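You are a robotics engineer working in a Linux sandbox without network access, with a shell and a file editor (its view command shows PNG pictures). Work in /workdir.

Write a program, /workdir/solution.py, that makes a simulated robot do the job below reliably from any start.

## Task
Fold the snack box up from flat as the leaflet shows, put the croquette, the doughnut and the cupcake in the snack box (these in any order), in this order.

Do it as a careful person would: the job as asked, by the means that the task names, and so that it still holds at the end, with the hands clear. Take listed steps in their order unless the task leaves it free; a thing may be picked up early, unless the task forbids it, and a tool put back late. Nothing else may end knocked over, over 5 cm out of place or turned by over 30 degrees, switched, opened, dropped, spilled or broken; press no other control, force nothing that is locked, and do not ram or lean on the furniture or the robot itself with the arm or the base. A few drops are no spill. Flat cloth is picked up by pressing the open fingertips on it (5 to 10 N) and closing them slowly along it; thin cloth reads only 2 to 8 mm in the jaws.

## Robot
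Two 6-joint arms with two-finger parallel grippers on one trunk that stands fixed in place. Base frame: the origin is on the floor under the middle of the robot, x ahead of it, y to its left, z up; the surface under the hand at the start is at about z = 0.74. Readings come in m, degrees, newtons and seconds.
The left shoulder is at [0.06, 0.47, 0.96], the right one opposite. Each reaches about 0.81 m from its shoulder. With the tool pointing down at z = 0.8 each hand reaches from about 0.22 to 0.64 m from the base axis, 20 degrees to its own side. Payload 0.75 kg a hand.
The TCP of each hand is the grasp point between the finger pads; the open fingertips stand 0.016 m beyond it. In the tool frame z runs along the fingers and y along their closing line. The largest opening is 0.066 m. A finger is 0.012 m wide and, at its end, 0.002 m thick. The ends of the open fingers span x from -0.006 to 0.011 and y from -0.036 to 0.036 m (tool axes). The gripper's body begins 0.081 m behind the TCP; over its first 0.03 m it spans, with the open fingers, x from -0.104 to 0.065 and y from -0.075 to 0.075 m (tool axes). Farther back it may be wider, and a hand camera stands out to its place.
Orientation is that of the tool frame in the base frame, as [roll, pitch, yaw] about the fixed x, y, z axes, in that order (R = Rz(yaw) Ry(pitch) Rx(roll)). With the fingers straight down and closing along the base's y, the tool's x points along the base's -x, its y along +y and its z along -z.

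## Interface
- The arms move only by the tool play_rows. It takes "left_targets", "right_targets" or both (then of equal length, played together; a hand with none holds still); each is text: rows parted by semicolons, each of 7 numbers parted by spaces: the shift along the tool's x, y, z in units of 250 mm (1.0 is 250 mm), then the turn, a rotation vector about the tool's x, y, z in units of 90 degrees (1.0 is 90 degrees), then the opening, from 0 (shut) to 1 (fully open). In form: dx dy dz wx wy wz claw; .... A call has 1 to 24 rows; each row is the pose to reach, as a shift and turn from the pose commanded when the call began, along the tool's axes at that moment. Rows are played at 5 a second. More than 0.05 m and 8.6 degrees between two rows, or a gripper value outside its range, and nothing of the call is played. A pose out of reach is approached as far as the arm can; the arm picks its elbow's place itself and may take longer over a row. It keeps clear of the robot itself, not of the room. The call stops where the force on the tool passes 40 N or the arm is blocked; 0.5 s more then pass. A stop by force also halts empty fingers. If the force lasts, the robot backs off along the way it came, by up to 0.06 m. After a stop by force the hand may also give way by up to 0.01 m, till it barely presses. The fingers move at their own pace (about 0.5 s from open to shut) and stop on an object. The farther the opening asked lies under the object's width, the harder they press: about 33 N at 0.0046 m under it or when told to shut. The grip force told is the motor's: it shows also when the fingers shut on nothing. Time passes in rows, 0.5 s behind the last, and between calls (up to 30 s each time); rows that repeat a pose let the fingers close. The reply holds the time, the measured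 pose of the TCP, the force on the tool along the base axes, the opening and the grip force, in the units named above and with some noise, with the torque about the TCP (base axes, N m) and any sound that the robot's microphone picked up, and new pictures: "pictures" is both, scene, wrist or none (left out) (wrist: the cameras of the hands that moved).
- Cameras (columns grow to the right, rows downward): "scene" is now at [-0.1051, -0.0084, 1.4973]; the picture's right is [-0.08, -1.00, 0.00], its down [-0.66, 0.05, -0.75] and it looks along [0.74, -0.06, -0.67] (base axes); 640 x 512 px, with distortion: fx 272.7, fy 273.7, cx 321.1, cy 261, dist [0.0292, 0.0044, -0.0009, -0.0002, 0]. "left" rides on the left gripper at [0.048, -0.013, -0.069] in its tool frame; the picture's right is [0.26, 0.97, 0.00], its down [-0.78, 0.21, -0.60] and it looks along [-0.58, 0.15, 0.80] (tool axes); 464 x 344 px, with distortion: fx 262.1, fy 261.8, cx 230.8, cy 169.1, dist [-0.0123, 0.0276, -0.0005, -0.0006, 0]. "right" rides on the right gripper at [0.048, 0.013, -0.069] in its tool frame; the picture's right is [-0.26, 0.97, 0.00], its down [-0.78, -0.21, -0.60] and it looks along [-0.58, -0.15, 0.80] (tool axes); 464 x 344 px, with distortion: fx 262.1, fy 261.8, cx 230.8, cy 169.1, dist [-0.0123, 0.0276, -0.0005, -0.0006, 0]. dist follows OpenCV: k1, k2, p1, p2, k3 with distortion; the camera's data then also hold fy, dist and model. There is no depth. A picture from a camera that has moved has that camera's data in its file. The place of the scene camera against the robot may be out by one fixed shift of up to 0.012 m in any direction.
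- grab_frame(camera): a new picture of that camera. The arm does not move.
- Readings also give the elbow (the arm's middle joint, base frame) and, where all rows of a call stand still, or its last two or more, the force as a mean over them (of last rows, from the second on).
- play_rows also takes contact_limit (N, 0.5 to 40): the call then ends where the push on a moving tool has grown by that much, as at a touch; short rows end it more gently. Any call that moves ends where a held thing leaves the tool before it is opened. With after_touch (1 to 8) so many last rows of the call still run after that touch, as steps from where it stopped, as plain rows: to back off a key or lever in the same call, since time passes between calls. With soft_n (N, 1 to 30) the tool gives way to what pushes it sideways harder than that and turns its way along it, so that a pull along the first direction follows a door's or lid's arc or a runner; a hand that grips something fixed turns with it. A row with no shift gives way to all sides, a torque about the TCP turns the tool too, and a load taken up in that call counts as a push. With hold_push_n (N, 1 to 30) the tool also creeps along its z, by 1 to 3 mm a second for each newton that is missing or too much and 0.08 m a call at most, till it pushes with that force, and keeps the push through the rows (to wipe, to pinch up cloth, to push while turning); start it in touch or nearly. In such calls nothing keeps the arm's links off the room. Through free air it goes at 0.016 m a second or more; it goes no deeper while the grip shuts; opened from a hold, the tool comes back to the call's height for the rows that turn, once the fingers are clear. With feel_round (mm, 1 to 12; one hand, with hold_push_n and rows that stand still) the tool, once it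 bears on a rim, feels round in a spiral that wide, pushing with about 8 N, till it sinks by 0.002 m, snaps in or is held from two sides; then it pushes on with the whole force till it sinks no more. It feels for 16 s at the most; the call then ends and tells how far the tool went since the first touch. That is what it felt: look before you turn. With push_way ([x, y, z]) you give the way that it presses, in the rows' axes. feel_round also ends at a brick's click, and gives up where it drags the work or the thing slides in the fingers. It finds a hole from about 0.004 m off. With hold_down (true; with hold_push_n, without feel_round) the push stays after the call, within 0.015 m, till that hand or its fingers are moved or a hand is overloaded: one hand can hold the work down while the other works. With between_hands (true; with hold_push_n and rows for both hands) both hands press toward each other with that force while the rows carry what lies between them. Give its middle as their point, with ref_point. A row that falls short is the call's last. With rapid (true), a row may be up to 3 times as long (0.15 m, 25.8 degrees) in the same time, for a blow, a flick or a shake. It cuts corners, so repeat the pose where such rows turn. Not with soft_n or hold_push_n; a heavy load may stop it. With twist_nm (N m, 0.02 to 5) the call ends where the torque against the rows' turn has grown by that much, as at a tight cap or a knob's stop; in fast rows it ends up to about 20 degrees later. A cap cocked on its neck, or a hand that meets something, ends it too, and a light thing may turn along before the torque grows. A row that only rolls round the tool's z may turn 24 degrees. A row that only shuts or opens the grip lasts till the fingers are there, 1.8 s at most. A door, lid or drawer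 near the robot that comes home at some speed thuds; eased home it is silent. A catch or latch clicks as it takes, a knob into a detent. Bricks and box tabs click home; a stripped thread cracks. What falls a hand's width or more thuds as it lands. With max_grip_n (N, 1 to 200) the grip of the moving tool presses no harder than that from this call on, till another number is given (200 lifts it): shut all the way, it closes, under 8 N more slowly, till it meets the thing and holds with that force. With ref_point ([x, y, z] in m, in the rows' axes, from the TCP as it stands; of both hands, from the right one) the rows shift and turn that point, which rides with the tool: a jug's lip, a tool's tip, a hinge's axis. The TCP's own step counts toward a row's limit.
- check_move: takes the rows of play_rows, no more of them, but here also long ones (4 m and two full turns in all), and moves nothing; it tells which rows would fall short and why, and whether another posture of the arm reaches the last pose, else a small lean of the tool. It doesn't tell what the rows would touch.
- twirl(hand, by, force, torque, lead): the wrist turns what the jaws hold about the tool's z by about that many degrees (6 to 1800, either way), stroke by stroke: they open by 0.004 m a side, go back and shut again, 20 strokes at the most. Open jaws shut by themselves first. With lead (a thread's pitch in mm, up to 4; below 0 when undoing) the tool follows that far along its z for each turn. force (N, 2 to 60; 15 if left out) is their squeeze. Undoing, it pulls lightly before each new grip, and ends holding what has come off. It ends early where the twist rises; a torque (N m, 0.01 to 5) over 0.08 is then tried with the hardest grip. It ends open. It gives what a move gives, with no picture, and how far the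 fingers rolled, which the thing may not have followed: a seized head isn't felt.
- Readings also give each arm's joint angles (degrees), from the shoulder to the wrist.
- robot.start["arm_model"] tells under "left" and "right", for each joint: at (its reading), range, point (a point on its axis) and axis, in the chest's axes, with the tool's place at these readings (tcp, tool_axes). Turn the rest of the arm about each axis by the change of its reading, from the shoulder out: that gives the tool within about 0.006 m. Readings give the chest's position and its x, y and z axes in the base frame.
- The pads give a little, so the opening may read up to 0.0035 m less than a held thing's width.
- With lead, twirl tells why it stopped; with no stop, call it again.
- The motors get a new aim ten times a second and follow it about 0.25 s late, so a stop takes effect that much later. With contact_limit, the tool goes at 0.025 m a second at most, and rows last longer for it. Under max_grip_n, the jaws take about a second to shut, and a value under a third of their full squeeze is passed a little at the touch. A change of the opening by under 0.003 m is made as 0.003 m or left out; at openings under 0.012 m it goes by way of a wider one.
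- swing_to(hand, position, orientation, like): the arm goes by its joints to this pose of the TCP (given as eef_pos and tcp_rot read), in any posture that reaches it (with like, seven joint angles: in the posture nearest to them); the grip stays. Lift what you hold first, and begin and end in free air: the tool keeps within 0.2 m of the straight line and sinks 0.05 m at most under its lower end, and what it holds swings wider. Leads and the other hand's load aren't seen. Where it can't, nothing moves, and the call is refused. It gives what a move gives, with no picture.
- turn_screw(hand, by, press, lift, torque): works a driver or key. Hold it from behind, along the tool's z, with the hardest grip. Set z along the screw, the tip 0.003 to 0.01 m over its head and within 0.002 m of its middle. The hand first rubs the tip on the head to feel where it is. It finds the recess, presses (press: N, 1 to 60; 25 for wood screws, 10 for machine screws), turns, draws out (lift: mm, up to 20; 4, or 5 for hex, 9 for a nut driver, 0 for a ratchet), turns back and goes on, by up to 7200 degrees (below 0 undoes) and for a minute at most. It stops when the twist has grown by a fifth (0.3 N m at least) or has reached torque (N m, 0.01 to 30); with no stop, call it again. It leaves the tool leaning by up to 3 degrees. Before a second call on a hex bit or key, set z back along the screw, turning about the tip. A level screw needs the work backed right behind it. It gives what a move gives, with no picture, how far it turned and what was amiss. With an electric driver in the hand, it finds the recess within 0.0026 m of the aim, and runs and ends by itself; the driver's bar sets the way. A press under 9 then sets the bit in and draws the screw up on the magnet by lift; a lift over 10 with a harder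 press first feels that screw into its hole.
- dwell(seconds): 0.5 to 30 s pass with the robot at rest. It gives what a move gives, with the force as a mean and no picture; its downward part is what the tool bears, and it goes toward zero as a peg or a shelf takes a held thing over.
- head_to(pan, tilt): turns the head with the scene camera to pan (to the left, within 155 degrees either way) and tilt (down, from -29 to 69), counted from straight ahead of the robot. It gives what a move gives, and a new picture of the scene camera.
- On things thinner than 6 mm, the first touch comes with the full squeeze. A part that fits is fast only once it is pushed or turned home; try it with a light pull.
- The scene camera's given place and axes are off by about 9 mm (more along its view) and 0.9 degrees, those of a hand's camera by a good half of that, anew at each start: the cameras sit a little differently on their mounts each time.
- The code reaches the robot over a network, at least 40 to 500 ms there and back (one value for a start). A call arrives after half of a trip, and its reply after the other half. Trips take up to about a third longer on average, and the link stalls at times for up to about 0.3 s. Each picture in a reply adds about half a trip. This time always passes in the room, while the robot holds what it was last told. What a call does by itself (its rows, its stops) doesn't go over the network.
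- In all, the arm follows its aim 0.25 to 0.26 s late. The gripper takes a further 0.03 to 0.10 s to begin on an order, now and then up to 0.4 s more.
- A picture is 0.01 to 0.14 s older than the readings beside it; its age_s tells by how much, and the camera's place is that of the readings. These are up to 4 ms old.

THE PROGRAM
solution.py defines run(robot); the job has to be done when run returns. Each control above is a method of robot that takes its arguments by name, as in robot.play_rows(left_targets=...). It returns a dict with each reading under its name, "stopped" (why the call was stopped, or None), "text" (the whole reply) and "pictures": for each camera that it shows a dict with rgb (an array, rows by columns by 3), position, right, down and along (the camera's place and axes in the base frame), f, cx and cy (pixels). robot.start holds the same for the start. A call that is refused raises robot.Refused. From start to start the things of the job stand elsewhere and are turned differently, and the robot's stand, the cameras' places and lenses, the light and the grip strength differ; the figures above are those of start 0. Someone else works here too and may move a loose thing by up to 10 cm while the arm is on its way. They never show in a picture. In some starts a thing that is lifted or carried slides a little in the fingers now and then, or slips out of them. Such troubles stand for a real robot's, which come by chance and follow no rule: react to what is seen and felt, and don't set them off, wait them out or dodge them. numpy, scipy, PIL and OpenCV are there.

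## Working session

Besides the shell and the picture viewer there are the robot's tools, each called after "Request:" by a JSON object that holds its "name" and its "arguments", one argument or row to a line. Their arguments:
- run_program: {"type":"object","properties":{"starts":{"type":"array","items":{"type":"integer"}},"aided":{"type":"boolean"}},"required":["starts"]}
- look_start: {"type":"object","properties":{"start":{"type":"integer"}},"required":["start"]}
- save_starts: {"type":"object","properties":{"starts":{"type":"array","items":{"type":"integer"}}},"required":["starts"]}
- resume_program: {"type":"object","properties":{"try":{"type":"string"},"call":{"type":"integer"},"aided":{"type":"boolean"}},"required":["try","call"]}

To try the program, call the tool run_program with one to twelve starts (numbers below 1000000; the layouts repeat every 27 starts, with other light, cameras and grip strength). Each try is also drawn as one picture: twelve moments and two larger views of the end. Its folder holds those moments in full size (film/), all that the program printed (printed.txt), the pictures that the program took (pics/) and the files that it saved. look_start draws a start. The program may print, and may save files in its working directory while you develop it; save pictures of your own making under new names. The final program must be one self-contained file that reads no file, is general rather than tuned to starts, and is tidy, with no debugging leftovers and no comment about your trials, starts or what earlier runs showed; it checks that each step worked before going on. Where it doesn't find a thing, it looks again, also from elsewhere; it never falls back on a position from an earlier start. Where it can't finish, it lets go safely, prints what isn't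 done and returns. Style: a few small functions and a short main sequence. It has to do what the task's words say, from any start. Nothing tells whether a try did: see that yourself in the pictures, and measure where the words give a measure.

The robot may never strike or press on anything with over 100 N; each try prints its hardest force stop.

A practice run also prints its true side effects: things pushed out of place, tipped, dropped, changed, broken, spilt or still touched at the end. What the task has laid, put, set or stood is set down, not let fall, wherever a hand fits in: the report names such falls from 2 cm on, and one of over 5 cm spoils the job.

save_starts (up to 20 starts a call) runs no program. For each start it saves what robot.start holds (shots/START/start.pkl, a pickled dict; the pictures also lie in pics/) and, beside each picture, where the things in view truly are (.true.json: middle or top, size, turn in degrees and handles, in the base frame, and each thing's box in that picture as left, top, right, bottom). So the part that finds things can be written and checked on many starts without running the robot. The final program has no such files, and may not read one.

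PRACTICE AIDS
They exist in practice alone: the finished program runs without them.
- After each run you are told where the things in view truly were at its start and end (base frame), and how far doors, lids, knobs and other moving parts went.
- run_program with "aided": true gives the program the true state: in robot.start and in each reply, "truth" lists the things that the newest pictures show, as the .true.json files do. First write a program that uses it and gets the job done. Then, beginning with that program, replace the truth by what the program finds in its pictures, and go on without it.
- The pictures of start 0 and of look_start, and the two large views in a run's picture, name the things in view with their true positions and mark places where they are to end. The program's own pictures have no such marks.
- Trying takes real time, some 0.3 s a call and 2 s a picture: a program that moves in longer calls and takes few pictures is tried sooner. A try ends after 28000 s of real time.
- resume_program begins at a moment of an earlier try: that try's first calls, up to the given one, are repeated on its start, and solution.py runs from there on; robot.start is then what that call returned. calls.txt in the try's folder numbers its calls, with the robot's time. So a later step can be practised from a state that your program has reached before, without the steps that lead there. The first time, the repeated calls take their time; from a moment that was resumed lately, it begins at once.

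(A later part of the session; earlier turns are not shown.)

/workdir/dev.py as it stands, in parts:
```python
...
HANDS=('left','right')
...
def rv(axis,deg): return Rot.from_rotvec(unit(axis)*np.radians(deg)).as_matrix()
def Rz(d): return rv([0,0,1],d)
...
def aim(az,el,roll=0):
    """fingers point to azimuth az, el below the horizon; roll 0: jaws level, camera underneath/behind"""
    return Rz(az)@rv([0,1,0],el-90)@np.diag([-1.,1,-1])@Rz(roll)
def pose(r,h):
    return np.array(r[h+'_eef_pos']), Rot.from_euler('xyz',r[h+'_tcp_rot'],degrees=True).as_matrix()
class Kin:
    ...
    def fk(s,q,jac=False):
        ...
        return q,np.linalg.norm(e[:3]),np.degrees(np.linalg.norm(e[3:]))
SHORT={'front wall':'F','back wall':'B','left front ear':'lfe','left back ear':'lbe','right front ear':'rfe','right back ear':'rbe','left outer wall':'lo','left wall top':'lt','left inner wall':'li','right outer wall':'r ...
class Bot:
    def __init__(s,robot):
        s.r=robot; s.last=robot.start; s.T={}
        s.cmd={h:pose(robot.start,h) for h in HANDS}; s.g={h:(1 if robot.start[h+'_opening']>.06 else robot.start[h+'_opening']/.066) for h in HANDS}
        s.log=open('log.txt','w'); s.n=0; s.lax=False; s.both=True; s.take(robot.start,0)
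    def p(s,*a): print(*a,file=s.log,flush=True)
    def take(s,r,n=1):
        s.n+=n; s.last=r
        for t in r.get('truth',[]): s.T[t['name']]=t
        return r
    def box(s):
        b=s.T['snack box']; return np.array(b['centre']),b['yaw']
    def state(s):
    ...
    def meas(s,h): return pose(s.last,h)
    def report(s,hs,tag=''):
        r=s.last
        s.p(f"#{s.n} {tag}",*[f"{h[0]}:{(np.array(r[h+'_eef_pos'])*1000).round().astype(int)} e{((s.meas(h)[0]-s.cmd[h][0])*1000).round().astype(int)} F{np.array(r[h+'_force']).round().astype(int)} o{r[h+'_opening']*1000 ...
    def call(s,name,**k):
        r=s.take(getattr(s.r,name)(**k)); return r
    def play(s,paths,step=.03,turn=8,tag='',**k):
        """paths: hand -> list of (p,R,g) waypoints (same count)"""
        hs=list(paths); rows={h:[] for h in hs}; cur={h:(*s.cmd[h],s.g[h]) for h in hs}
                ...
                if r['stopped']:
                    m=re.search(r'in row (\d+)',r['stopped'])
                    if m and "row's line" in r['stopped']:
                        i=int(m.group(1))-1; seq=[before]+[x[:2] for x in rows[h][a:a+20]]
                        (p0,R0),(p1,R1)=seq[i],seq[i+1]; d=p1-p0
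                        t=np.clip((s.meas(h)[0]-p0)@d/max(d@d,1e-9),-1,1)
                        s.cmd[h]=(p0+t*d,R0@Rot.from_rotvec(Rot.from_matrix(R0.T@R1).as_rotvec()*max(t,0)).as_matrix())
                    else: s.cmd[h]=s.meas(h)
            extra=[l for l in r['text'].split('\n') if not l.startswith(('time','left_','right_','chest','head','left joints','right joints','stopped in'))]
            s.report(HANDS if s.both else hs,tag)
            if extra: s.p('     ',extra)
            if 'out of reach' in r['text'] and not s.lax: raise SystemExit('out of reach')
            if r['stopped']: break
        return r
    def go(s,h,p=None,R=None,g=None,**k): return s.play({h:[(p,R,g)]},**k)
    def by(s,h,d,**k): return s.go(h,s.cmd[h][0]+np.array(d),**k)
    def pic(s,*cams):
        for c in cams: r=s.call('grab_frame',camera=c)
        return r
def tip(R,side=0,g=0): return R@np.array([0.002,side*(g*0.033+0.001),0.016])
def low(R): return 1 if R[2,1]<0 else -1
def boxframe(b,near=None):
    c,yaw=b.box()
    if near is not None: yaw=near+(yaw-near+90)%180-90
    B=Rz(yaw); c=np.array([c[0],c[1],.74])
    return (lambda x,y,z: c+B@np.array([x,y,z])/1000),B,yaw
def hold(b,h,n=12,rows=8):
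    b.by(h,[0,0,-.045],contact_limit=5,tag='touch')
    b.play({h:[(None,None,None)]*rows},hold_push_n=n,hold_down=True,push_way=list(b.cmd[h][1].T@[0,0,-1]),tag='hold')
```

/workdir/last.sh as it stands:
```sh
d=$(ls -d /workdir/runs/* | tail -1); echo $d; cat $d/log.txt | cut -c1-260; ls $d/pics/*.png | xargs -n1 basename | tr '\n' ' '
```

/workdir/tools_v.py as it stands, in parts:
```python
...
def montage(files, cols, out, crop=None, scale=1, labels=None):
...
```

```bash
cd /workdir; ./last.sh
```

```text
/workdir/runs/009_start6
#1  l:[349 377 950] e[-1 -3  0] F[ 1 -1  1] o66 r:[ 333 -201  948] e[ 3 -1 -1] F[3 2 0] o0 | box[0.392, 0.104, 0.741] y-93 t0  
#3  l:[390 104 788] e[-2  2  2] F[-3  3  1] o66 | box[0.392, 0.104, 0.741] y-93 t0  
#4 touch l:[393 101 759] e[ 1 -1  0] F[ 0 -2  3] o66 | box[0.393, 0.103, 0.741] y-93 t0  stopped in row 2 (left hand): touch
#5 press l:[394 100 759] e[ 3 -2  0] F[-3  5 11] o66 | box[0.393, 0.102, 0.741] y-94 t0  
#6 drag l:[369  73 759] e[19  3  0] F[ 5  1 11] o66 | box[0.335, 0.096, 0.741] y-87 t0  
#7  l:[350  71 787] e[ -1   1 -22] F[ 2 -2 -2] o66 | box[0.332, 0.096, 0.741] y-86 t0  
#8  l:[350 295 886] e[ -1  -5 -15] F[ 3 -1 -1] o66 | box[0.332, 0.096, 0.741] y-86 t0  
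#10  r:[291  78 778] e[ 6 -7 -6] F[-2 -4  1] o0 | box[0.332, 0.096, 0.741] y-86 t0  
#11 touch r:[292  81 759] e[ 7 -5  0] F[1 1 2] o0 | box[0.333, 0.098, 0.741] y-87 t0  stopped in row 2 (right hand): touch
#12 hold r:[295  86 759] e[10  1  0] F[-3 -7 12] o0 | box[0.335, 0.102, 0.741] y-87 t0  
#13  l:[438 103 778] e[ -1  -2 -14] F[-5  5  1] o66 | box[0.335, 0.103, 0.741] y-87 t0  
#14 touch l:[438 103 766] e[-1 -2  0] F[-4  3  0] o66 | box[0.335, 0.104, 0.741] y-87 t0  stopped in row 2 (left hand): touch
#15 slide l:[421 109 765] e[14  5  0] F[11 -4  2] o66 | box[0.332, 0.106, 0.741] y-86 t0  
#18 arc10 l:[419 110 767] e[13  6 -7] F[10 -4 -3] o66 | box[0.33, 0.107, 0.742] y-86 t0 B2 
#19 arc20 l:[404 103 775] e[ 1 -1 -7] F[ 5 -4 -2] o66 | box[0.33, 0.107, 0.741] y-86 t0  
#20 arc30 l:[401 102 782] e[ 1 -1 -8] F[ 4 -4 -1] o66 | box[0.33, 0.107, 0.741] y-86 t0  
#21 arc40 l:[397 102 789] e[ 2 -1 -8] F[ 5 -3 -2] o66 | box[0.33, 0.108, 0.741] y-86 t0  
#22 arc50 l:[390 102 796] e[ 0 -1 -7] F[ 5 -4 -2] o66 | box[0.33, 0.108, 0.741] y-86 t0  
#25 arc60 l:[383 102 800] e[ 1 -1 -7] F[ 4 -4 -2] o66 | box[0.33, 0.108, 0.741] y-86 t0  
#26 arc70 l:[375 102 804] e[ 0  0 -6] F[ 4 -4 -1] o66 | box[0.33, 0.108, 0.741] y-86 t0  
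#27 arc80 l:[368 102 807] e[ 1  0 -6] F[ 4 -4 -1] o66 | box[0.33, 0.108, 0.741] y-86 t0  
#28 arc90 l:[360 101 808] e[ 1  0 -6] F[ 4 -4 -1] o66 | box[0.33, 0.108, 0.741] y-86 t0  
#31 arc100 l:[353 101 808] e[ 3  0 -5] F[ 5 -3 -2] o66 | box[0.33, 0.108, 0.741] y-86 t0  
#32 arc110 l:[351 102 809] e[ 9  2 -2] F[ 7 -4 -1] o66 | box[0.33, 0.108, 0.741] y-86 t0  
#33 arc120 l:[350 104 809] e[15  4  2] F[10 -3  4] o66 | box[0.329, 0.109, 0.741] y-86 t0  
#34 arc130 l:[348 104 809] e[21  5  7] F[14 -3  7] o66 | box[0.329, 0.109, 0.741] y-86 t0  
#35  l:[345 101 842] e[ -2   1 -11] F[ 2  0 -3] o66 | box[0.327, 0.11, 0.741] y-86 t0  
#36  l:[347 101 845] e[-1  0 -8] F[ 2  2 -2] o66 r:[289  93 758] e[ 4  8 -1] F[-3 -4 13] o0 | box[0.328, 0.11, 0.741] y-86 t0  
000_left.png 000_right.png 000_scene.png 002_scene.png 011_scene.png 020_left.png 021_scene.png 028_left.png 029_scene.png 034_left.png 035_scene.png 044_left.png 045_scene.png 
```

```bash
cd /workdir; python3 -c "
from tools_v import *
d='runs/009_start6/pics/'
S=lambda n: cv2.resize(cv2.imread(d+f'{n}_scene.png')[190:345,170:380],(464,344),interpolation=cv2.INTER_CUBIC)
G=lambda im: (255*(im/255.)**.6).astype(np.uint8)
a=G(cv2.imread(d+'020_left.png')[::-1,::-1])
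montage([a,cv2.resize(a[160:246,100:216],(464,344),interpolation=cv2.INTER_CUBIC),S('021')],3,'v/b.png',scale=1.1)
"
```

```text
(no output)
```

View /workdir/v/b.png

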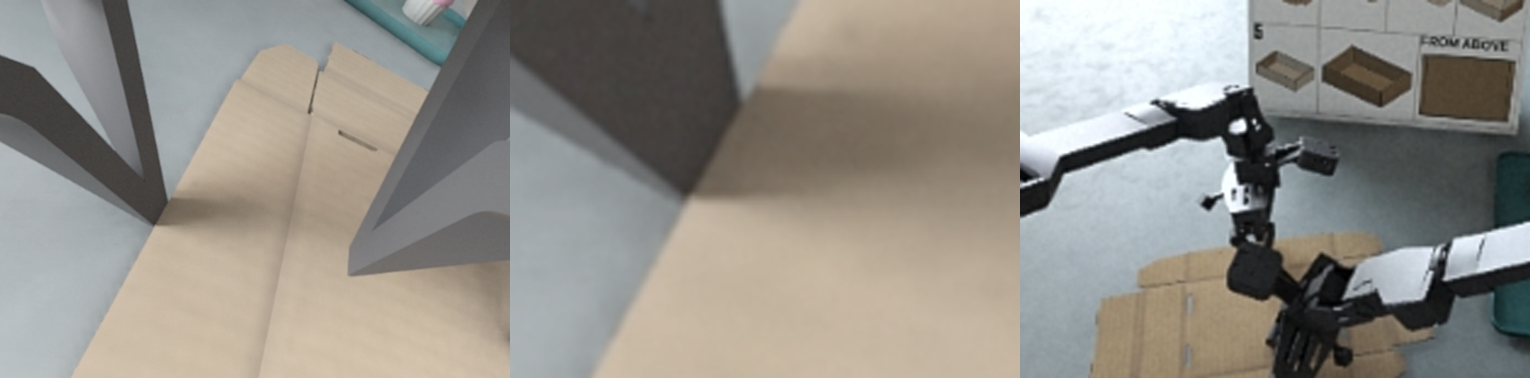

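```bash
cd /workdir; cat > solution.py <<'E'
import sys; sys.path.insert(0,'/workdir')
from dev import *
def ang(b,n='front wall'): return b.T['snack box '+n]['now']
def run(robot):
    b=Bot(robot); b.both=False
    b.play({'left':[([.25,.35,.98],aim(-50,70),1)],'right':[([.33,-.25,.95],aim(60,60),0)]})
    b.pic('scene')
    W,B,yaw=boxframe(b,-135)
    R=aim(60,50)
    b.go('right',W(10,45,30)-tip(R),R); hold(b,'right',15)
    for el,over in [(80,20),(60,20),(45,20),(35,20)]:
        W,B,yaw=boxframe(b,-135)
        R=aim(yaw+90,el,-90); side=low(R)
        b.go('left',W(-10,-130,60)-tip(R,side,1),R)
        b.go('left',W(-10,-130,20)-tip(R,side,1),R)
        b.by('left',[0,0,-.035],contact_limit=5,tag=f'touch el{el}')
        b.by('left',B@[0,.015+over/1000,-.004],tag='slide',step=.01)
        prev=0
        for th in (14,22,30,45):
            f=lambda t: np.array([0,-.048*np.cos(np.radians(t)),.048*np.sin(np.radians(t))])
            b.by('left',B@(f(th)-f(prev)),tag=f'arc{th}',step=.003); prev=th
        if ang(b)>10: break
    for th in range(60,150,15):
        b.by('left',B@(f(th)-f(prev)),tag=f'arc{th}',step=.005); prev=th
    b.by('left',B@[0,-.05,.05])
    b.call('dwell',seconds=10); b.report(HANDS)
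    b.pic('left','scene')
E
```

```text
(no output)
```

Request:
{"name": "run_program", "arguments": {
  "starts": [14],
  "aided": true
}}

```text
start 14: the program crashed; ended at 36 s after 22 calls; force stops 0; side effects: snack box is still touched; picture: runs/010_start14/film.png
truly, at the start (base frame, m): snack box middle [0.412, 0.004, 0.741], turned -131.0 degrees; croquette middle [0.527, -0.312, 0.759], turned -81.0 degrees; snack box inside top [0.415, 0.001, 0.743], turned -131.0 degrees; doughnut middle [0.443, -0.325, 0.756], turned -81.0 degrees; cupcake middle [0.356, -0.339, 0.763], turned -81.0 degrees; snack box right front ear middle [0.263, -0.031, 0.741], turned to 0.0 degrees (shut 90.0, open 0.0); snack box front wall middle [0.344, 0.063, 0.741], turned to 0.0 degrees (shut 90.0, open 0.0); snack box right outer wall middle [0.331, -0.088, 0.741], turned to 0.0 degrees (shut 90.0, open 0.0); snack box right wall top middle [0.313, -0.109, 0.741], turned to 0.0 degrees (shut 90.0, open 0.0); cake tray middle [0.443, -0.325, 0.746], turned -81.0 degrees; snack box right inner wall middle [0.295, -0.129, 0.741], turned to 0.0 degrees (shut 90.0, open 0.0); snack box left front ear middle [0.427, 0.156, 0.741], turned to 0.0 degrees (shut 90.0, open 0.0); snack box right back ear middle [0.397, -0.149, 0.741], turned to 0.0 degrees (shut 90.0, open 0.0); snack box back wall middle [0.48, -0.056, 0.741], turned to 0.0 degrees (shut 90.0, open 0.0); snack box left outer wall middle [0.493, 0.095, 0.741], turned to 0.0 degrees (shut 90.0, open 0.0); snack box left wall top middle [0.511, 0.116, 0.741], turned to 0.0 degrees (shut 90.0, open 0.0)
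truly, at the end (base frame, m): snack box middle [0.451, -0.014, 0.741], turned -126.0 degrees; croquette middle [0.527, -0.312, 0.759], turned -81.0 degrees; snack box inside top [0.454, -0.016, 0.743], turned -126.0 degrees; doughnut middle [0.443, -0.325, 0.756], turned -81.0 degrees; cupcake middle [0.356, -0.339, 0.763], turned -81.0 degrees; snack box back wall middle [0.524, -0.067, 0.742], turned to 0.7 degrees (shut 90.0, open 0.0); snack box front wall middle [0.377, 0.039, 0.741], turned to -0.0 degrees (shut 90.0, open 0.0); snack box right outer wall middle [0.379, -0.113, 0.742], turned to 0.6 degrees (shut 90.0, open 0.0); snack box right back ear middle [0.451, -0.167, 0.742], turned to 0.6 degrees (shut 90.0, open 0.0); snack box right wall top middle [0.363, -0.135, 0.742], turned to 0.0 degrees (shut 90.0, open 0.0); snack box right front ear middle [0.306, -0.062, 0.742], turned to 0.2 degrees (shut 90.0, open 0.0); snack box left front ear middle [0.451, 0.139, 0.742], turned to 0.1 degrees (shut 90.0, open 0.0); snack box left outer wall middle [0.522, 0.085, 0.742], turned to 0.3 degrees (shut 90.0, open 0.0); snack box left back ear middle [0.596, 0.035, 0.742], turned to 0.4 degrees (shut 90.0, open 0.0); snack box right inner wall middle [0.347, -0.157, 0.742], turned to -0.0 degrees (shut 90.0, open 0.0); snack box left wall top middle [0.538, 0.108, 0.742], turned to -0.2 degrees (shut 90.0, open 0.0)
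truly, parts that move: snack box right front ear turns from 90 (shut) to 0 (open) degrees: 0 at the start, 0 to 0.3 on the way, 0.2 at the end; snack box front wall turns from 90 (shut) to 0 (open) degrees: 0 at the start, 0 to 7.3 on the way, -0 at the end; snack box right outer wall turns from 90 (shut) to 0 (open) degrees: 0 at the start, 0 to 0.6 on the way, 0.6 at the end; snack box right wall top turns from 90 (shut) to 0 (open) degrees: 0 at the start, 0 to 0 on the way, 0 at the end; snack box right inner wall turns from 90 (shut) to 0 (open) degrees: 0 at the start, 0 to 0 on the way, -0 at the end; snack box left front ear turns from 90 (shut) to 0 (open) degrees: 0 at the start, 0 to 0.2 on the way, 0.1 at the end; snack box right back ear turns from 90 (shut) to 0 (open) degrees: 0 at the start, 0 to 0.6 on the way, 0.6 at the end; snack box back wall turns from 90 (shut) to 0 (open) degrees: 0 at the start, 0 to 3.9 on the way, 0.7 at the end
out of reach
```

```bash
cd /workdir; ./last.sh
```

```text
/workdir/runs/010_start14
#1  l:[249 348 980] e[-1 -2  1] F[ 1 -2  1] o66 r:[ 332 -252  953] e[ 3 -2  3] F[0 1 2] o0 | box[0.412, 0.004, 0.741] y-131 t0  
#3  r:[436 -47 781] e[ 1 -6 -3] F[-2 -3  2] o0 | box[0.412, 0.004, 0.741] y-131 t0  
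#4 touch r:[438 -45 759] e[ 3 -4  0] F[0 1 0] o0 | box[0.413, 0.005, 0.741] y-131 t0  stopped in row 2 (right hand): touch
#5 hold r:[443 -39 758] e[ 8  2 -1] F[-5 -5 15] o0 | box[0.418, 0.01, 0.741] y-131 t0  
#6  l:[353  86 825] e[2 2 3] F[-2  3  0] o66 | box[0.418, 0.01, 0.741] y-131 t0  
#7  l:[356  81 789] e[ 5 -3  7] F[ 1 -1  1] o66 | box[0.418, 0.01, 0.741] y-131 t0  
#8 touch el80 l:[356  81 763] e[ 5 -3  0] F[-2  1  1] o66 | box[0.418, 0.011, 0.741] y-131 t0  stopped in row 2 (left hand): touch
#9 slide l:[367  62 762] e[-11   1   3] F[-14  14   8] o66 | box[0.43, 0.002, 0.742] y-129 t0  
#10 arc14 l:[367  61 762] e[-11   1  -8] F[-10  10   1] o66 | box[0.43, 0.001, 0.742] y-129 t0  
#11 arc22 l:[367  61 765] e[-13   2 -12] F[-8  9 -1] o66 | box[0.431, 0.001, 0.742] y-129 t0 F2 
#12 arc30 l:[368  60 768] e[-14   3 -15] F[-10   8  -1] o66 | box[0.431, 0.001, 0.743] y-128 t1 F3 B1 
#13 arc45 l:[372  55 779] e[-16   3 -14] F[-11  10  -1] o66 | box[0.436, -0.003, 0.746] y-128 t4 F6 B4 
#14  l:[364  72 826] e[ 6 -2 -5] F[ 2 -3  0] o66 | box[0.437, -0.003, 0.741] y-128 t0 B1 
#15  l:[366  69 799] e[ 8 -4  8] F[ 1 -1  2] o66 | box[0.437, -0.003, 0.741] y-128 t0 B1 
#16 touch el60 l:[365  70 771] e[ 7 -3  0] F[ 0 -1  3] o66 | box[0.437, -0.003, 0.741] y-128 t0 B1 stopped in row 2 (left hand): touch
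#17 slide l:[377  48 770] e[-9 -4  3] F[-16  17  18] o66 | box[0.448, -0.014, 0.741] y-125 t0 B1 lbe1 rbe1 ro1 
#18 arc14 l:[376  48 770] e[-10  -3  -8] F[-8  6  0] o66 | box[0.448, -0.014, 0.741] y-125 t0 B1 lbe1 rbe1 
#19 arc22 l:[377  48 771] e[-11  -2 -14] F[-7  4 -2] o66 | box[0.448, -0.013, 0.741] y-125 t0 F1 B1 lbe1 rbe1 
#20 arc30 l:[377  47 773] e[-14  -1 -18] F[-8  4 -2] o66 | box[0.448, -0.013, 0.742] y-125 t0 F4 B1 lbe1 rbe1 
#21 arc45 l:[377  46 776] e[-20   3 -25] F[-11   9  -2] o66 | box[0.449, -0.013, 0.742] y-125 t0 F7 B1 lbe1 rbe1 
#22  l:[381  55 819] e[ 21  -9 -17] F[ 2 -4 -1] o66 | box[0.451, -0.014, 0.741] y-126 t0 B1 rbe1 ro1 
      ['left hand out of reach, approached as far as the arm can: row 2 (row 2: joint 6 at its end (1 is at the shoulder); short by 0.018 m and 6.0 degrees)']
000_left.png 000_right.png 000_scene.png 002_scene.png 
```

```bash
cd /workdir; python3 - <<'E'
s=open('dev.py').read()
s=s.replace("""            extra=[l for""","""            s.rec.append(({h:s.cmd[h] for h in HANDS},{a:v for a,v in r.items() if a not in('pictures','text')},tag,hs)); pickle.dump(s.rec,open('rec.pkl','wb'))
            extra=[l for""").replace("s.lax=False;","s.lax=False; s.rec=[]; s.npic=0;")
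s=s.replace("""        r=s.take(getattr(s.r,name)(**k)); return r""","""        r=s.take(getattr(s.r,name)(**k))
        if r['pictures']: pickle.dump(r,open(f'pic{s.n:03d}.pkl','wb'))
        return r""")
open('dev.py','w').write(s)
E
cat > solution.py <<'E'
import sys; sys.path.insert(0,'/workdir')
from dev import *
def ang(b,n='front wall'): return b.T['snack box '+n]['now']
def run(robot):
    b=Bot(robot); b.both=False
    b.play({'left':[([.25,.35,.98],aim(-50,70),1)],'right':[([.33,-.25,.95],aim(60,60),0)]})
    b.pic('scene')
    W,B,yaw=boxframe(b,-135)
    R=aim(60,45)
    b.go('right',W(20,10,30)-tip(R),R,pictures='wrist'); hold(b,'right',20)
    W,B,yaw=boxframe(b,-135)
    R=aim(yaw+90,60,-90); side=low(R)
    b.go('left',W(0,-130,60)-tip(R,side,1),R,pictures='wrist')
    b.go('left',W(0,-130,20)-tip(R,side,1),R)
    b.by('left',[0,0,-.035],contact_limit=5,tag=f'touch',pictures='both')
    for i in range(3): b.by('left',B@[0,.009,0],tag='slide',step=.01)
    b.pic('left','right','scene')
    for i in range(8):
        b.by('left',B@[0,.002,.006],tag=f'up',step=.003)
    b.pic('left','scene')
    for i in range(6):
        b.by('left',B@[0,.006,.004],tag=f'up',step=.003)
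    for i in range(5):
        b.by('left',B@[0,.008,0],tag=f'in',step=.003)
    b.by('left',B@[0,-.02,.04])
    b.call('dwell',seconds=10); b.report(HANDS)
    b.pic('left','scene')
E
```

```text
(no output)
```

Request:
{"name": "run_program", "arguments": {
  "starts": [14],
  "aided": true
}}

```text
start 14: the program ran to its end; ended at 55 s after 39 calls; force stops 0; side effects: snack box is still touched; picture: runs/011_start14/film.png
truly, at the start (base frame, m): snack box middle [0.412, 0.004, 0.741], turned -131.0 degrees; croquette middle [0.527, -0.312, 0.759], turned -81.0 degrees; snack box inside top [0.415, 0.001, 0.743], turned -131.0 degrees; doughnut middle [0.443, -0.325, 0.756], turned -81.0 degrees; cupcake middle [0.356, -0.339, 0.763], turned -81.0 degrees; snack box right front ear middle [0.263, -0.031, 0.741], turned to 0.0 degrees (shut 90.0, open 0.0); snack box front wall middle [0.344, 0.063, 0.741], turned to 0.0 degrees (shut 90.0, open 0.0); snack box right outer wall middle [0.331, -0.088, 0.741], turned to 0.0 degrees (shut 90.0, open 0.0); snack box right wall top middle [0.313, -0.109, 0.741], turned to 0.0 degrees (shut 90.0, open 0.0); cake tray middle [0.443, -0.325, 0.746], turned -81.0 degrees; snack box right inner wall middle [0.295, -0.129, 0.741], turned to 0.0 degrees (shut 90.0, open 0.0); snack box left front ear middle [0.427, 0.156, 0.741], turned to 0.0 degrees (shut 90.0, open 0.0); snack box right back ear middle [0.397, -0.149, 0.741], turned to 0.0 degrees (shut 90.0, open 0.0); snack box back wall middle [0.48, -0.056, 0.741], turned to 0.0 degrees (shut 90.0, open 0.0); snack box left outer wall middle [0.493, 0.095, 0.741], turned to 0.0 degrees (shut 90.0, open 0.0); snack box left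 wall top middle [0.511, 0.116, 0.741], turned to 0.0 degrees (shut 90.0, open 0.0)
truly, at the end (base frame, m): snack box middle [0.419, 0.002, 0.741], turned -130.0 degrees; snack box inside top [0.422, -0.001, 0.743], turned -130.0 degrees; doughnut middle [0.443, -0.325, 0.756], turned -81.0 degrees; cupcake middle [0.356, -0.339, 0.763], turned -81.0 degrees; snack box back wall middle [0.488, -0.057, 0.742], turned to 0.1 degrees (shut 90.0, open 0.0); snack box right outer wall middle [0.339, -0.092, 0.742], turned to 0.1 degrees (shut 90.0, open 0.0); snack box front wall middle [0.35, 0.06, 0.742], turned to 1.1 degrees (shut 90.0, open 0.0); snack box right back ear middle [0.406, -0.151, 0.742], turned to 0.1 degrees (shut 90.0, open 0.0); snack box left outer wall middle [0.498, 0.095, 0.742], turned to 0.5 degrees (shut 90.0, open 0.0); snack box left back ear middle [0.567, 0.038, 0.742], turned to 0.3 degrees (shut 90.0, open 0.0); snack box right wall top middle [0.322, -0.113, 0.742], turned to -0.0 degrees (shut 90.0, open 0.0); snack box left wall top middle [0.516, 0.116, 0.742], turned to -0.0 degrees (shut 90.0, open 0.0); snack box right front ear middle [0.27, -0.035, 0.742], turned to 0.0 degrees (shut 90.0, open 0.0); snack box right inner wall middle [0.304, -0.133, 0.742], turned to -0.0 degrees (shut 90.0, open 0.0); snack box left front ear middle [0.431, 0.154, 0.742], turned to 0.1 degrees (shut 90.0, open 0.0); snack box left inner wall middle [0.533, 0.136, 0.742], turned to -0.0 degrees (shut 90.0, open 0.0)
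truly, parts that move: snack box right front ear turns from 90 (shut) to 0 (open) degrees: 0 at the start, 0 to 0.1 on the way, 0 at the end; snack box front wall turns from 90 (shut) to 0 (open) degrees: 0 at the start, 0 to 2.7 on the way, 1.1 at the end; snack box right outer wall turns from 90 (shut) to 0 (open) degrees: 0 at the start, 0 to 0.1 on the way, 0.1 at the end; snack box right wall top turns from 90 (shut) to 0 (open) degrees: 0 at the start, 0 to 0 on the way, -0 at the end; snack box right inner wall turns from 90 (shut) to 0 (open) degrees: 0 at the start, 0 to 0 on the way, -0 at the end; snack box left front ear turns from 90 (shut) to 0 (open) degrees: 0 at the start, 0 to 0.1 on the way, 0.1 at the end; snack box right back ear turns from 90 (shut) to 0 (open) degrees: 0 at the start, 0 to 0.1 on the way, 0.1 at the end; snack box back wall turns from 90 (shut) to 0 (open) degrees: 0 at the start, 0 to 0.2 on the way, 0.1 at the end
```

```bash
cd /workdir; ./last.sh
```

```text
/workdir/runs/011_start14
#1  l:[249 348 980] e[-1 -2  1] F[ 1 -2  1] o66 r:[ 332 -252  953] e[ 3 -2  3] F[0 1 2] o0 | box[0.412, 0.004, 0.741] y-131 t0  
#3  r:[404 -34 780] e[ 2 -7 -3] F[-2 -3  3] o0 | box[0.412, 0.004, 0.741] y-131 t0  
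#4 touch r:[405 -29 757] e[ 4 -3  0] F[1 2 1] o0 | box[0.413, 0.006, 0.741] y-131 t0  stopped in row 2 (right hand): touch
#5 hold r:[415 -16 756] e[13 10 -1] F[-1 -2 18] o0 | box[0.414, 0.006, 0.741] y-131 t0  
#6  l:[335  81 834] e[2 2 3] F[-2  2  1] o66 | box[0.414, 0.006, 0.741] y-131 t0  
#7  l:[338  77 797] e[ 5 -2  6] F[0 0 1] o66 | box[0.414, 0.006, 0.741] y-131 t0  
#8 touch l:[338  77 771] e[ 4 -2  0] F[ 1 -1  2] o66 | box[0.414, 0.006, 0.741] y-131 t0  stopped in row 2 (left hand): touch
#9 slide l:[340  72 774] e[ 0 -1  2] F[-1  3  1] o66 | box[0.414, 0.006, 0.741] y-131 t0  
#10 slide l:[342  68 771] e[-5  1 -1] F[-8  8  7] o66 | box[0.414, 0.006, 0.741] y-131 t0  
#11 slide l:[345  62 771] e[-8  1 -1] F[-10  11   9] o66 | box[0.418, 0.002, 0.741] y-130 t0  
#15 up l:[345  61 771] e[-10   1  -7] F[-6  6  1] o66 | box[0.419, 0.002, 0.741] y-130 t0  
#16 up l:[345  61 772] e[-11   3 -12] F[-6  5 -1] o66 | box[0.419, 0.002, 0.741] y-130 t0 F2 
#17 up l:[345  61 772] e[-13   4 -17] F[-6  3 -4] o66 | box[0.419, 0.002, 0.741] y-130 t0 F3 
#18 up l:[358  59 784] e[ -2   3 -11] F[-1  1 -2] o66 | box[0.419, 0.002, 0.741] y-130 t0 F1 
#19 up l:[358  58 790] e[ -3   4 -11] F[-1  0 -1] o66 | box[0.419, 0.002, 0.741] y-130 t0 F1 
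#20 up l:[360  55 796] e[ -3   2 -12] F[-1  0 -3] o66 | box[0.419, 0.002, 0.741] y-130 t0 F1 
#21 up l:[361  54 802] e[ -3   2 -12] F[ 0  0 -3] o66 | box[0.419, 0.002, 0.741] y-130 t0 F1 
#22 up l:[362  52 808] e[ -4   1 -11] F[ 0 -1 -1] o66 | box[0.419, 0.002, 0.741] y-130 t0 F1 
#25 up l:[368  48 815] e[-3  1 -9] F[-1  1 -1] o66 | box[0.419, 0.002, 0.741] y-130 t0 F1 
#26 up l:[372  43 822] e[-3  0 -5] F[-1  1 -1] o66 | box[0.419, 0.002, 0.741] y-130 t0 F1 
#27 up l:[377  38 829] e[-2 -1 -2] F[-2  3  0] o66 | box[0.419, 0.002, 0.741] y-130 t0 F1 
#28 up l:[382  34 836] e[-2 -1  0] F[-3  3  2] o66 | box[0.419, 0.002, 0.741] y-130 t0 F1 
#29 up l:[387  30 840] e[-2 -1  1] F[-3  3  1] o66 | box[0.419, 0.002, 0.741] y-130 t0 F1 
#30 up l:[391  27 844] e[-2  0  1] F[-2  3  1] o66 | box[0.419, 0.002, 0.741] y-130 t0 F1 
#31 in l:[396  21 843] e[-3  0  0] F[-3  5  1] o66 | box[0.419, 0.002, 0.741] y-130 t0 F1 
#32 in l:[402  17 844] e[-3  1  0] F[-4  6  2] o66 | box[0.419, 0.002, 0.741] y-130 t0 F1 
#33 in l:[408  12 843] e[-3  1  0] F[-6  8  2] o66 | box[0.419, 0.002, 0.741] y-130 t0 F1 
#34 in l:[414   7 843] e[-4  1  0] F[-8 10  4] o65 | box[0.419, 0.002, 0.741] y-130 t0 F1 
#35 in l:[419   2 843] e[-4  2  0] F[-9 11  4] o65 | box[0.419, 0.002, 0.741] y-130 t0 F1 
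#36  l:[407  15 867] e[ -1   1 -16] F[ 1 -3 -4] o66 | box[0.419, 0.002, 0.741] y-130 t0 F1 
#37  l:[406  16 868] e[ -2   3 -15] F[ 1  0 -3] o66 r:[431 -20 755] e[30  6 -2] F[ 1 -3 22] o0 | box[0.419, 0.002, 0.741] y-130 t0 F1 
000_left.png 000_right.png 000_scene.png 002_scene.png 003_right.png 007_left.png 009_left.png 009_scene.png 013_left.png 014_right.png 015_scene.png 025_left.png 026_scene.png 043_left.png 044_scene.png 
```

```bash
cd /workdir; cat > fitk.py <<'E'
from dev import *
import sys
d=pickle.load(open('shots/14/start.pkl','rb'))
K={h:Kin(d['arm_model'][h]) for h in HANDS}
rec=pickle.load(open(sys.argv[1]+'/rec.pkl','rb'))
h='left'
DQ=[];TAU=[]
for cmd,r,tag,hs in rec:
    if h not in hs or r['stopped']: continue
    q=np.array(r[h+'_joint angles'])[K[h].i]
    p,R,J,_=K[h].fk(q,True); pm,Rm=pose(r,h)
    e=np.r_[cmd[h][0]-pm,Rot.from_matrix(cmd[h][1]@Rm.T).as_rotvec()]
    dq=np.linalg.solve(J,e); tau=-J.T@np.r_[r[h+'_force'],r[h+'_wrist_torque']]
    DQ.append(dq);TAU.append(tau)
    print(tag,np.degrees(dq).round(1),tau.round(2),(p-pm).round(4))
DQ=np.array(DQ);TAU=np.array(TAU)
for j in range(6):
    c=np.polyfit(DQ[:,j],TAU[:,j],1); print(j,c,np.std(np.polyval(c,DQ[:,j])-TAU[:,j]))
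E
python3 fitk.py runs/011_start14
```

```text
 [-0.1  0.2 -0.2 -0.7  0.3 -0. ] [-0.15  0.1   0.74 -0.16  0.36  0.02] [ 0.  0. -0.]
 [ 0.3  0.6 -0.1 -0.7 -0.4  1. ] [ 0.07 -0.   -0.87 -0.01 -0.39  0.03] [-0.001 -0.    -0.   ]
 [ 0.3  0.4  0.7 -1.5 -0.7  1.6] [-0.15  0.6   0.29  0.04  0.04  0.02] [-0.  0. -0.]
slide [-0.2  0.3 -0.1  1.4 -0.1 -1.6] [ 0.36 -0.21 -1.09 -0.06 -0.44 -0.01] [-0.  0. -0.]
slide [-0.5  0.3 -0.6  0.7 -0.2 -1.2] [-1.01  0.88 -2.94 -0.26 -0.94  0.02] [0. 0. 0.]
slide [-0.9  0.5 -0.9  0.5 -0.5 -0.9] [-0.99  1.19 -3.98 -0.37 -1.53  0.01] [-0.001  0.    -0.001]
up [-1.  -0.3 -0.7  0.1 -0.3 -0.6] [-0.88 -1.37 -3.4  -0.32 -1.03 -0.02] [ 0.001 -0.     0.   ]
up [-1.  -0.9 -0.6 -1.  -0.4  0.3] [-1.19 -2.22 -3.61 -0.4  -1.04 -0.05] [-0. -0. -0.]
up [-1.1 -1.6 -0.6 -0.7 -0.3 -0.2] [-1.28 -2.99 -3.45 -0.41 -0.91 -0.05] [-0. -0. -0.]
up [ 0.  -1.2 -0.  -0.3  0.1 -0.1] [ 0.   -1.18 -0.96 -0.06 -0.26 -0.01] [ 0. -0.  0.]
up [-0.  -1.1 -0.2 -0.3  0.  -0.2] [-0.51 -0.77 -0.65 -0.11 -0.07 -0.02] [ 0.    -0.001  0.   ]
up [-0.1 -1.3  0.1 -0.3 -0.1 -0.2] [-0.35 -1.36 -0.9  -0.17 -0.15 -0.05] [-0.  0.  0.]
up [-0.2 -1.3 -0.  -0.  -0.1 -0.4] [-0.05 -1.35 -0.77 -0.11 -0.17 -0.05] [-0.001  0.    -0.001]
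up [-0.2 -1.3  0.1 -0.4 -0.1 -0. ] [-0.5  -0.5  -0.06 -0.11  0.14 -0.04] [ 0.     0.001 -0.001]
up [-0.2 -0.9  0.  -0.3 -0.1 -0.2] [-0.13 -0.67 -0.77 -0.08 -0.25 -0.02] [-0.    -0.     0.001]
up [-0.2 -0.5 -0.  -0.3 -0.1 -0.2] [ 0.1  -0.44 -0.62 -0.03 -0.22 -0.01] [-0. -0. -0.]
up [-0.2 -0.2 -0.1 -0.3 -0.  -0.1] [-0.05 -0.62 -1.35 -0.12 -0.56 -0.03] [ 0.    -0.     0.001]
up [-0.2  0.1  0.  -0.1 -0.2 -0.4] [-0.56  0.35 -0.89 -0.19 -0.46 -0.06] [-0.  0. -0.]
up [-0.1  0.2 -0.  -0.4 -0.2 -0.1] [-0.25  0.1  -0.96 -0.12 -0.49 -0.03] [-0.  0.  0.]
up [-0.2  0.3 -0.3 -0.1 -0.1 -0.4] [-0.08 -0.07 -1.04 -0.08 -0.55 -0.02] [ 0.001  0.    -0.   ]
in [-0.2  0.2 -0.2 -0.2 -0.1 -0.3] [ 0.36  0.14 -1.39 -0.04 -0.77 -0.04] [ 0.  0. -0.]
in [-0.2  0.3 -0.4 -0.3 -0.3 -0.2] [-0.02  0.75 -1.37 -0.05 -0.76 -0.01] [-0. -0. -0.]
in [-0.2  0.3 -0.4 -0.2 -0.4 -0.4] [-0.07  0.59 -1.95 -0.18 -1.01 -0.08] [-0. -0. -0.]
in [-0.2  0.3 -0.4 -0.3 -0.5 -0.3] [-0.53  1.28 -2.16 -0.23 -1.26 -0.05] [ 0.  0. -0.]
in [-0.2  0.4 -0.5 -0.3 -0.5 -0.3] [-0.49  1.1  -2.52 -0.22 -1.4  -0.03] [ 0.  0. -0.]
 [ 0.  -1.9  0.5 -0.2 -0.4 -0.1] [-0.45 -1.49 -0.04 -0.13  0.49 -0.03] [ 0.     0.001 -0.001]
0 [52.939 -0.099] 0.2914748683412112
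1 [66.096  0.054] 0.5913987146841774
2 [168.891  -0.863] 0.639625424372593
3 [-1.152 -0.158] 0.11704806091132137
4 [69.826 -0.26 ] 0.44245468761106455
5 [ 0.441 -0.022] 0.02819012401494909
```

```bash
cd /workdir
cat >> dev.py <<'E'
def servo(b,h,p,R=None,n=2,tol=.0015,**k):
    b.go(h,p,R,**k)
    for _ in range(n):
        e=np.array(p)-b.meas(h)[0]
        if np.linalg.norm(e)<tol: break
        b.by(h,e)
E
cat > solution.py <<'E'
import sys; sys.path.insert(0,'/workdir')
from dev import *
def ang(b,n='front wall'): return b.T['snack box '+n]['now']
def run(robot):
    b=Bot(robot); b.both=False
    b.play({'left':[([.25,.35,.98],aim(-50,70),1)],'right':[([.33,-.25,.95],aim(60,60),0)]})
    b.pic('scene')
    W,B,yaw=boxframe(b,-135)
    R=aim(110,50,-90)
    b.go('right',W(10,25,30)-tip(R),R,pictures='wrist'); hold(b,'right',20)
    W,B,yaw=boxframe(b,-135)
    R=aim(yaw+90,65,-90); side=low(R)
    b.go('left',W(0,-130,60)-tip(R,side,1),R,pictures='wrist')
    b.go('left',W(0,-130,20)-tip(R,side,1),R)
    b.by('left',[0,0,-.035],contact_limit=5,tag=f'touch',pictures='both')
    n=B@[0,1,0]
    for i in range(8):
        b.by('left',n*.007,tag='slide',step=.01)
        if -n@b.last['left_force']>14: break
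    z0=b.meas('left')[0][2]
    for i in range(14):
        F=-n@b.last['left_force']
        b.by('left',n*np.clip((12-F)*.0008,-.002,.005)+[0,0,.006],tag=f'up',step=.003)
        if b.meas('left')[0][2]>z0+.024: break
    b.pic('left','scene')
    for i in range(9):
        b.by('left',B@[0,.008,0],tag=f'in',step=.003)
    b.by('left',B@[0,-.03,.0])
    b.call('dwell',seconds=10); b.report(HANDS)
    b.pic('left','scene')
E
```

```text
(no output)
```

Request:
{"name": "run_program", "arguments": {
  "starts": [14],
  "aided": true
}}

```text
start 14: the program crashed; ended at 7 s after 3 calls; force stops 0; side effects: none; picture: runs/012_start14/film.png
truly, at the start (base frame, m): snack box middle [0.412, 0.004, 0.741], turned -131.0 degrees; croquette middle [0.527, -0.312, 0.759], turned -81.0 degrees; snack box inside top [0.415, 0.001, 0.743], turned -131.0 degrees; doughnut middle [0.443, -0.325, 0.756], turned -81.0 degrees; cupcake middle [0.356, -0.339, 0.763], turned -81.0 degrees; snack box right front ear middle [0.263, -0.031, 0.741], turned to 0.0 degrees (shut 90.0, open 0.0); snack box front wall middle [0.344, 0.063, 0.741], turned to 0.0 degrees (shut 90.0, open 0.0); snack box right outer wall middle [0.331, -0.088, 0.741], turned to 0.0 degrees (shut 90.0, open 0.0); snack box right wall top middle [0.313, -0.109, 0.741], turned to 0.0 degrees (shut 90.0, open 0.0); cake tray middle [0.443, -0.325, 0.746], turned -81.0 degrees; snack box right inner wall middle [0.295, -0.129, 0.741], turned to 0.0 degrees (shut 90.0, open 0.0); snack box left front ear middle [0.427, 0.156, 0.741], turned to 0.0 degrees (shut 90.0, open 0.0); snack box right back ear middle [0.397, -0.149, 0.741], turned to 0.0 degrees (shut 90.0, open 0.0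); snack box back wall middle [0.48, -0.056, 0.741], turned to 0.0 degrees (shut 90.0, open 0.0); snack box left outer wall middle [0.493, 0.095, 0.741], turned to 0.0 degrees (shut 90.0, open 0.0); snack box left wall top middle [0.511, 0.116, 0.741], turned to 0.0 degrees (shut 90.0, open 0.0)
truly, at the end (base frame, m): snack box middle [0.412, 0.004, 0.741], turned -131.0 degrees; croquette middle [0.527, -0.312, 0.759], turned -81.0 degrees; snack box inside top [0.415, 0.001, 0.743], turned -131.0 degrees; doughnut middle [0.443, -0.325, 0.756], turned -81.0 degrees; cupcake middle [0.356, -0.339, 0.763], turned -81.0 degrees; snack box right back ear middle [0.397, -0.149, 0.741], turned to 0.0 degrees (shut 90.0, open 0.0); snack box back wall middle [0.48, -0.056, 0.741], turned to 0.0 degrees (shut 90.0, open 0.0); snack box right outer wall middle [0.331, -0.088, 0.741], turned to 0.0 degrees (shut 90.0, open 0.0); snack box right wall top middle [0.313, -0.109, 0.741], turned to 0.0 degrees (shut 90.0, open 0.0); snack box right inner wall middle [0.295, -0.129, 0.741], turned to 0.0 degrees (shut 90.0, open 0.0); snack box right front ear middle [0.263, -0.031, 0.741], turned to 0.0 degrees (shut 90.0, open 0.0); snack box front wall middle [0.344, 0.063, 0.741], turned to 0.0 degrees (shut 90.0, open 0.0); snack box left back ear middle [0.561, 0.038, 0.741], turned to 0.0 degrees (shut 90.0, open 0.0); snack box left outer wall middle [0.493, 0.095, 0.741], turned to 0.0 degrees (shut 90.0, open 0.0); snack box left wall top middle [0.511, 0.116, 0.741], turned to 0.0 degrees (shut 90.0, open 0.0); cake tray middle [0.443, -0.325, 0.746], turned -81.0 degrees
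truly, parts that move: snack box right front ear turns from 90 (shut) to 0 (open) degrees: 0 at the start, 0 to 0 on the way, 0 at the end; snack box front wall turns from 90 (shut) to 0 (open) degrees: 0 at the start, 0 to 0 on the way, 0 at the end; snack box right outer wall turns from 90 (shut) to 0 (open) degrees: 0 at the start, 0 to 0 on the way, 0 at the end; snack box right wall top turns from 90 (shut) to 0 (open) degrees: 0 at the start, 0 to 0 on the way, 0 at the end; snack box right inner wall turns from 90 (shut) to 0 (open) degrees: 0 at the start, 0 to 0 on the way, 0 at the end; snack box left front ear turns from 90 (shut) to 0 (open) degrees: 0 at the start, 0 to 0 on the way, 0 at the end; snack box right back ear turns from 90 (shut) to 0 (open) degrees: 0 at the start, 0 to 0 on the way, 0 at the end; snack box back wall turns from 90 (shut) to 0 (open) degrees: 0 at the start, 0 to 0 on the way, 0 at the end
out of reach
```

```bash
cd /workdir; ./last.sh
```

```text
/workdir/runs/012_start14
#1  l:[249 348 980] e[-1 -2  1] F[ 1 -2  1] o66 r:[ 332 -252  953] e[ 3 -2  3] F[0 1 2] o0 | box[0.412, 0.004, 0.741] y-131 t0  
#3  r:[407 -85 820] e[-19 -55  37] F[-3 -3  2] o0 | box[0.412, 0.004, 0.741] y-131 t0  
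      ['right hand out of reach, approached as far as the arm can: row 14 (row 14: joint 6 at its end (1 is at the shoulder); short by 0.015 m and 7.0 degrees)']
000_left.png 000_right.png 000_scene.png 002_scene.png 003_right.png 
```

```bash
cd /workdir; cat >> dev.py <<'E'
SH={'left':np.array([.06,.47,.96]),'right':np.array([.06,-.47,.96])}
R0=np.array([[0,0,1.],[0,1,0],[-1,0,0]])
def joints(h,p,R):
    """analytic IK, wrist bent down; degrees as the robot reads them; also the spare reach"""
    w=np.array(p)-.2*R[:,2]-SH[h]; a=np.arctan2(w[1],w[0]); r=np.hypot(w[0],w[1]); d=np.linalg.norm(w)
    L1,L2=.3059,.3; dd=min(d,L1+L2-1e-6); e=np.arctan2(w[2],r)
    up=e+np.arccos((L1**2+dd**2-L2**2)/(2*L1*dd)); fo=e-np.arccos((L2**2+dd**2-L1**2)/(2*L2*dd))
    M=(Rz(np.degrees(a))@rv([0,1,0],-np.degrees(fo))).T@R@R0.T
    q6=np.degrees(np.arccos(np.clip(M[0,0],-1,1))); q5=np.degrees(np.arctan2(M[1,0],-M[2,0])); q7=np.degrees(np.arctan2(M[0,1],M[0,2]))
    q2=78.75-np.degrees(up); s=1 if h=='right' else -1
    return np.array([s*np.degrees(a),q2,90-q2-np.degrees(fo),s*q5,q6,s*q7]),L1+L2-d
def J(h,p,R):
    q,m=joints(h,p,R); return f"{q.round().astype(int)} spare{m*1000:.0f}"
E
python3 - <<'E'
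from dev import *
print(J('left',*pose({'a_eef_pos':[0.499, 0.1271, 0.9372],'a_tcp_rot':[-179.2, 34.6, -179.6]},'a')),[46.3, 26.8, 82.6, -32.0, 49.5, 63.0])
for az in (60,90,110):
  for roll in (0,90,-90): print(az,roll,J('right',[.42,-.02,.755],aim(az,50,roll)))
E
sed -i 's/aim(110,50,-90)/aim(100,50,90)/' solution.py
```

```text
[ 46  27  83 -32  50  63] spare114 [46.3, 26.8, 82.6, -32.0, 49.5, 63.0]
60 0 [ 49  44  95  76   7 -84] spare153
60 90 [49 44 95 76  7  6] spare153
60 -90 [  49   44   95   76    7 -174] spare153
90 0 [ 42  49  85  61  33 -97] spare121
90 90 [42 49 85 61 33 -7] spare121
90 -90 [ 42  49  85  61  33 173] spare121
110 0 [  39   55   72   51   51 -103] spare82
110 90 [ 39  55  72  51  51 -13] spare82
110 -90 [ 39  55  72  51  51 167] spare82
```

Request:
{"name": "run_program", "arguments": {
  "starts": [14],
  "aided": true
}}

```text
start 14: the program ran to its end; ended at 50 s after 32 calls; force stops 0; side effects: snack box is still touched; picture: runs/013_start14/film.png
truly, at the start (base frame, m): snack box middle [0.412, 0.004, 0.741], turned -131.0 degrees; croquette middle [0.527, -0.312, 0.759], turned -81.0 degrees; snack box inside top [0.415, 0.001, 0.743], turned -131.0 degrees; doughnut middle [0.443, -0.325, 0.756], turned -81.0 degrees; cupcake middle [0.356, -0.339, 0.763], turned -81.0 degrees; snack box right front ear middle [0.263, -0.031, 0.741], turned to 0.0 degrees (shut 90.0, open 0.0); snack box front wall middle [0.344, 0.063, 0.741], turned to 0.0 degrees (shut 90.0, open 0.0); snack box right outer wall middle [0.331, -0.088, 0.741], turned to 0.0 degrees (shut 90.0, open 0.0); snack box right wall top middle [0.313, -0.109, 0.741], turned to 0.0 degrees (shut 90.0, open 0.0); cake tray middle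 [0.443, -0.325, 0.746], turned -81.0 degrees; snack box right inner wall middle [0.295, -0.129, 0.741], turned to 0.0 degrees (shut 90.0, open 0.0); snack box left front ear middle [0.427, 0.156, 0.741], turned to 0.0 degrees (shut 90.0, open 0.0); snack box right back ear middle [0.397, -0.149, 0.741], turned to 0.0 degrees (shut 90.0, open 0.0); snack box back wall middle [0.48, -0.056, 0.741], turned to 0.0 degrees (shut 90.0, open 0.0); snack box left outer wall middle [0.493, 0.095, 0.741], turned to 0.0 degrees (shut 90.0, open 0.0); snack box left wall top middle [0.511, 0.116, 0.741], turned to 0.0 degrees (shut 90.0, open 0.0)
truly, at the end (base frame, m): snack box middle [0.422, 0.014, 0.741], turned -131.0 degrees; croquette middle [0.527, -0.312, 0.759], turned -81.0 degrees; snack box inside top [0.425, 0.011, 0.743], turned -131.0 degrees; doughnut middle [0.443, -0.325, 0.756], turned -81.0 degrees; cupcake middle [0.356, -0.339, 0.763], turned -81.0 degrees; snack box back wall middle [0.49, -0.045, 0.742], turned to 0.3 degrees (shut 90.0, open 0.0); snack box front wall middle [0.353, 0.073, 0.742], turned to 0.5 degrees (shut 90.0, open 0.0); snack box right outer wall middle [0.342, -0.079, 0.742], turned to 0.1 degrees (shut 90.0, open 0.0); snack box right back ear middle [0.408, -0.138, 0.742], turned to 0.1 degrees (shut 90.0, open 0.0); snack box right front ear middle [0.273, -0.021, 0.742], turned to 0.0 degrees (shut 90.0, open 0.0); snack box right wall top middle [0.324, -0.099, 0.742], turned to -0.0 degrees (shut 90.0, open 0.0); snack box left outer wall middle [0.502, 0.107, 0.742], turned to 0.3 degrees (shut 90.0, open 0.0); snack box left back ear middle [0.571, 0.049, 0.742], turned to 0.0 degrees (shut 90.0, open 0.0); snack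 box left front ear middle [0.436, 0.166, 0.742], turned to 0.0 degrees (shut 90.0, open 0.0); snack box right inner wall middle [0.306, -0.12, 0.742], turned to -0.0 degrees (shut 90.0, open 0.0); snack box left wall top middle [0.52, 0.127, 0.742], turned to -0.0 degrees (shut 90.0, open 0.0)
truly, parts that move: snack box right front ear turns from 90 (shut) to 0 (open) degrees: 0 at the start, 0 to 0 on the way, 0 at the end; snack box front wall turns from 90 (shut) to 0 (open) degrees: 0 at the start, 0 to 6.4 on the way, 0.5 at the end; snack box right outer wall turns from 90 (shut) to 0 (open) degrees: 0 at the start, 0 to 0.1 on the way, 0.1 at the end; snack box right wall top turns from 90 (shut) to 0 (open) degrees: 0 at the start, 0 to 0 on the way, -0 at the end; snack box right inner wall turns from 90 (shut) to 0 (open) degrees: 0 at the start, 0 to 0 on the way, -0 at the end; snack box left front ear turns from 90 (shut) to 0 (open) degrees: 0 at the start, 0 to 0 on the way, 0 at the end; snack box right back ear turns from 90 (shut) to 0 (open) degrees: 0 at the start, 0 to 0.1 on the way, 0.1 at the end; snack box back wall turns from 90 (shut) to 0 (open) degrees: 0 at the start, 0 to 0.3 on the way, 0.3 at the end
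```

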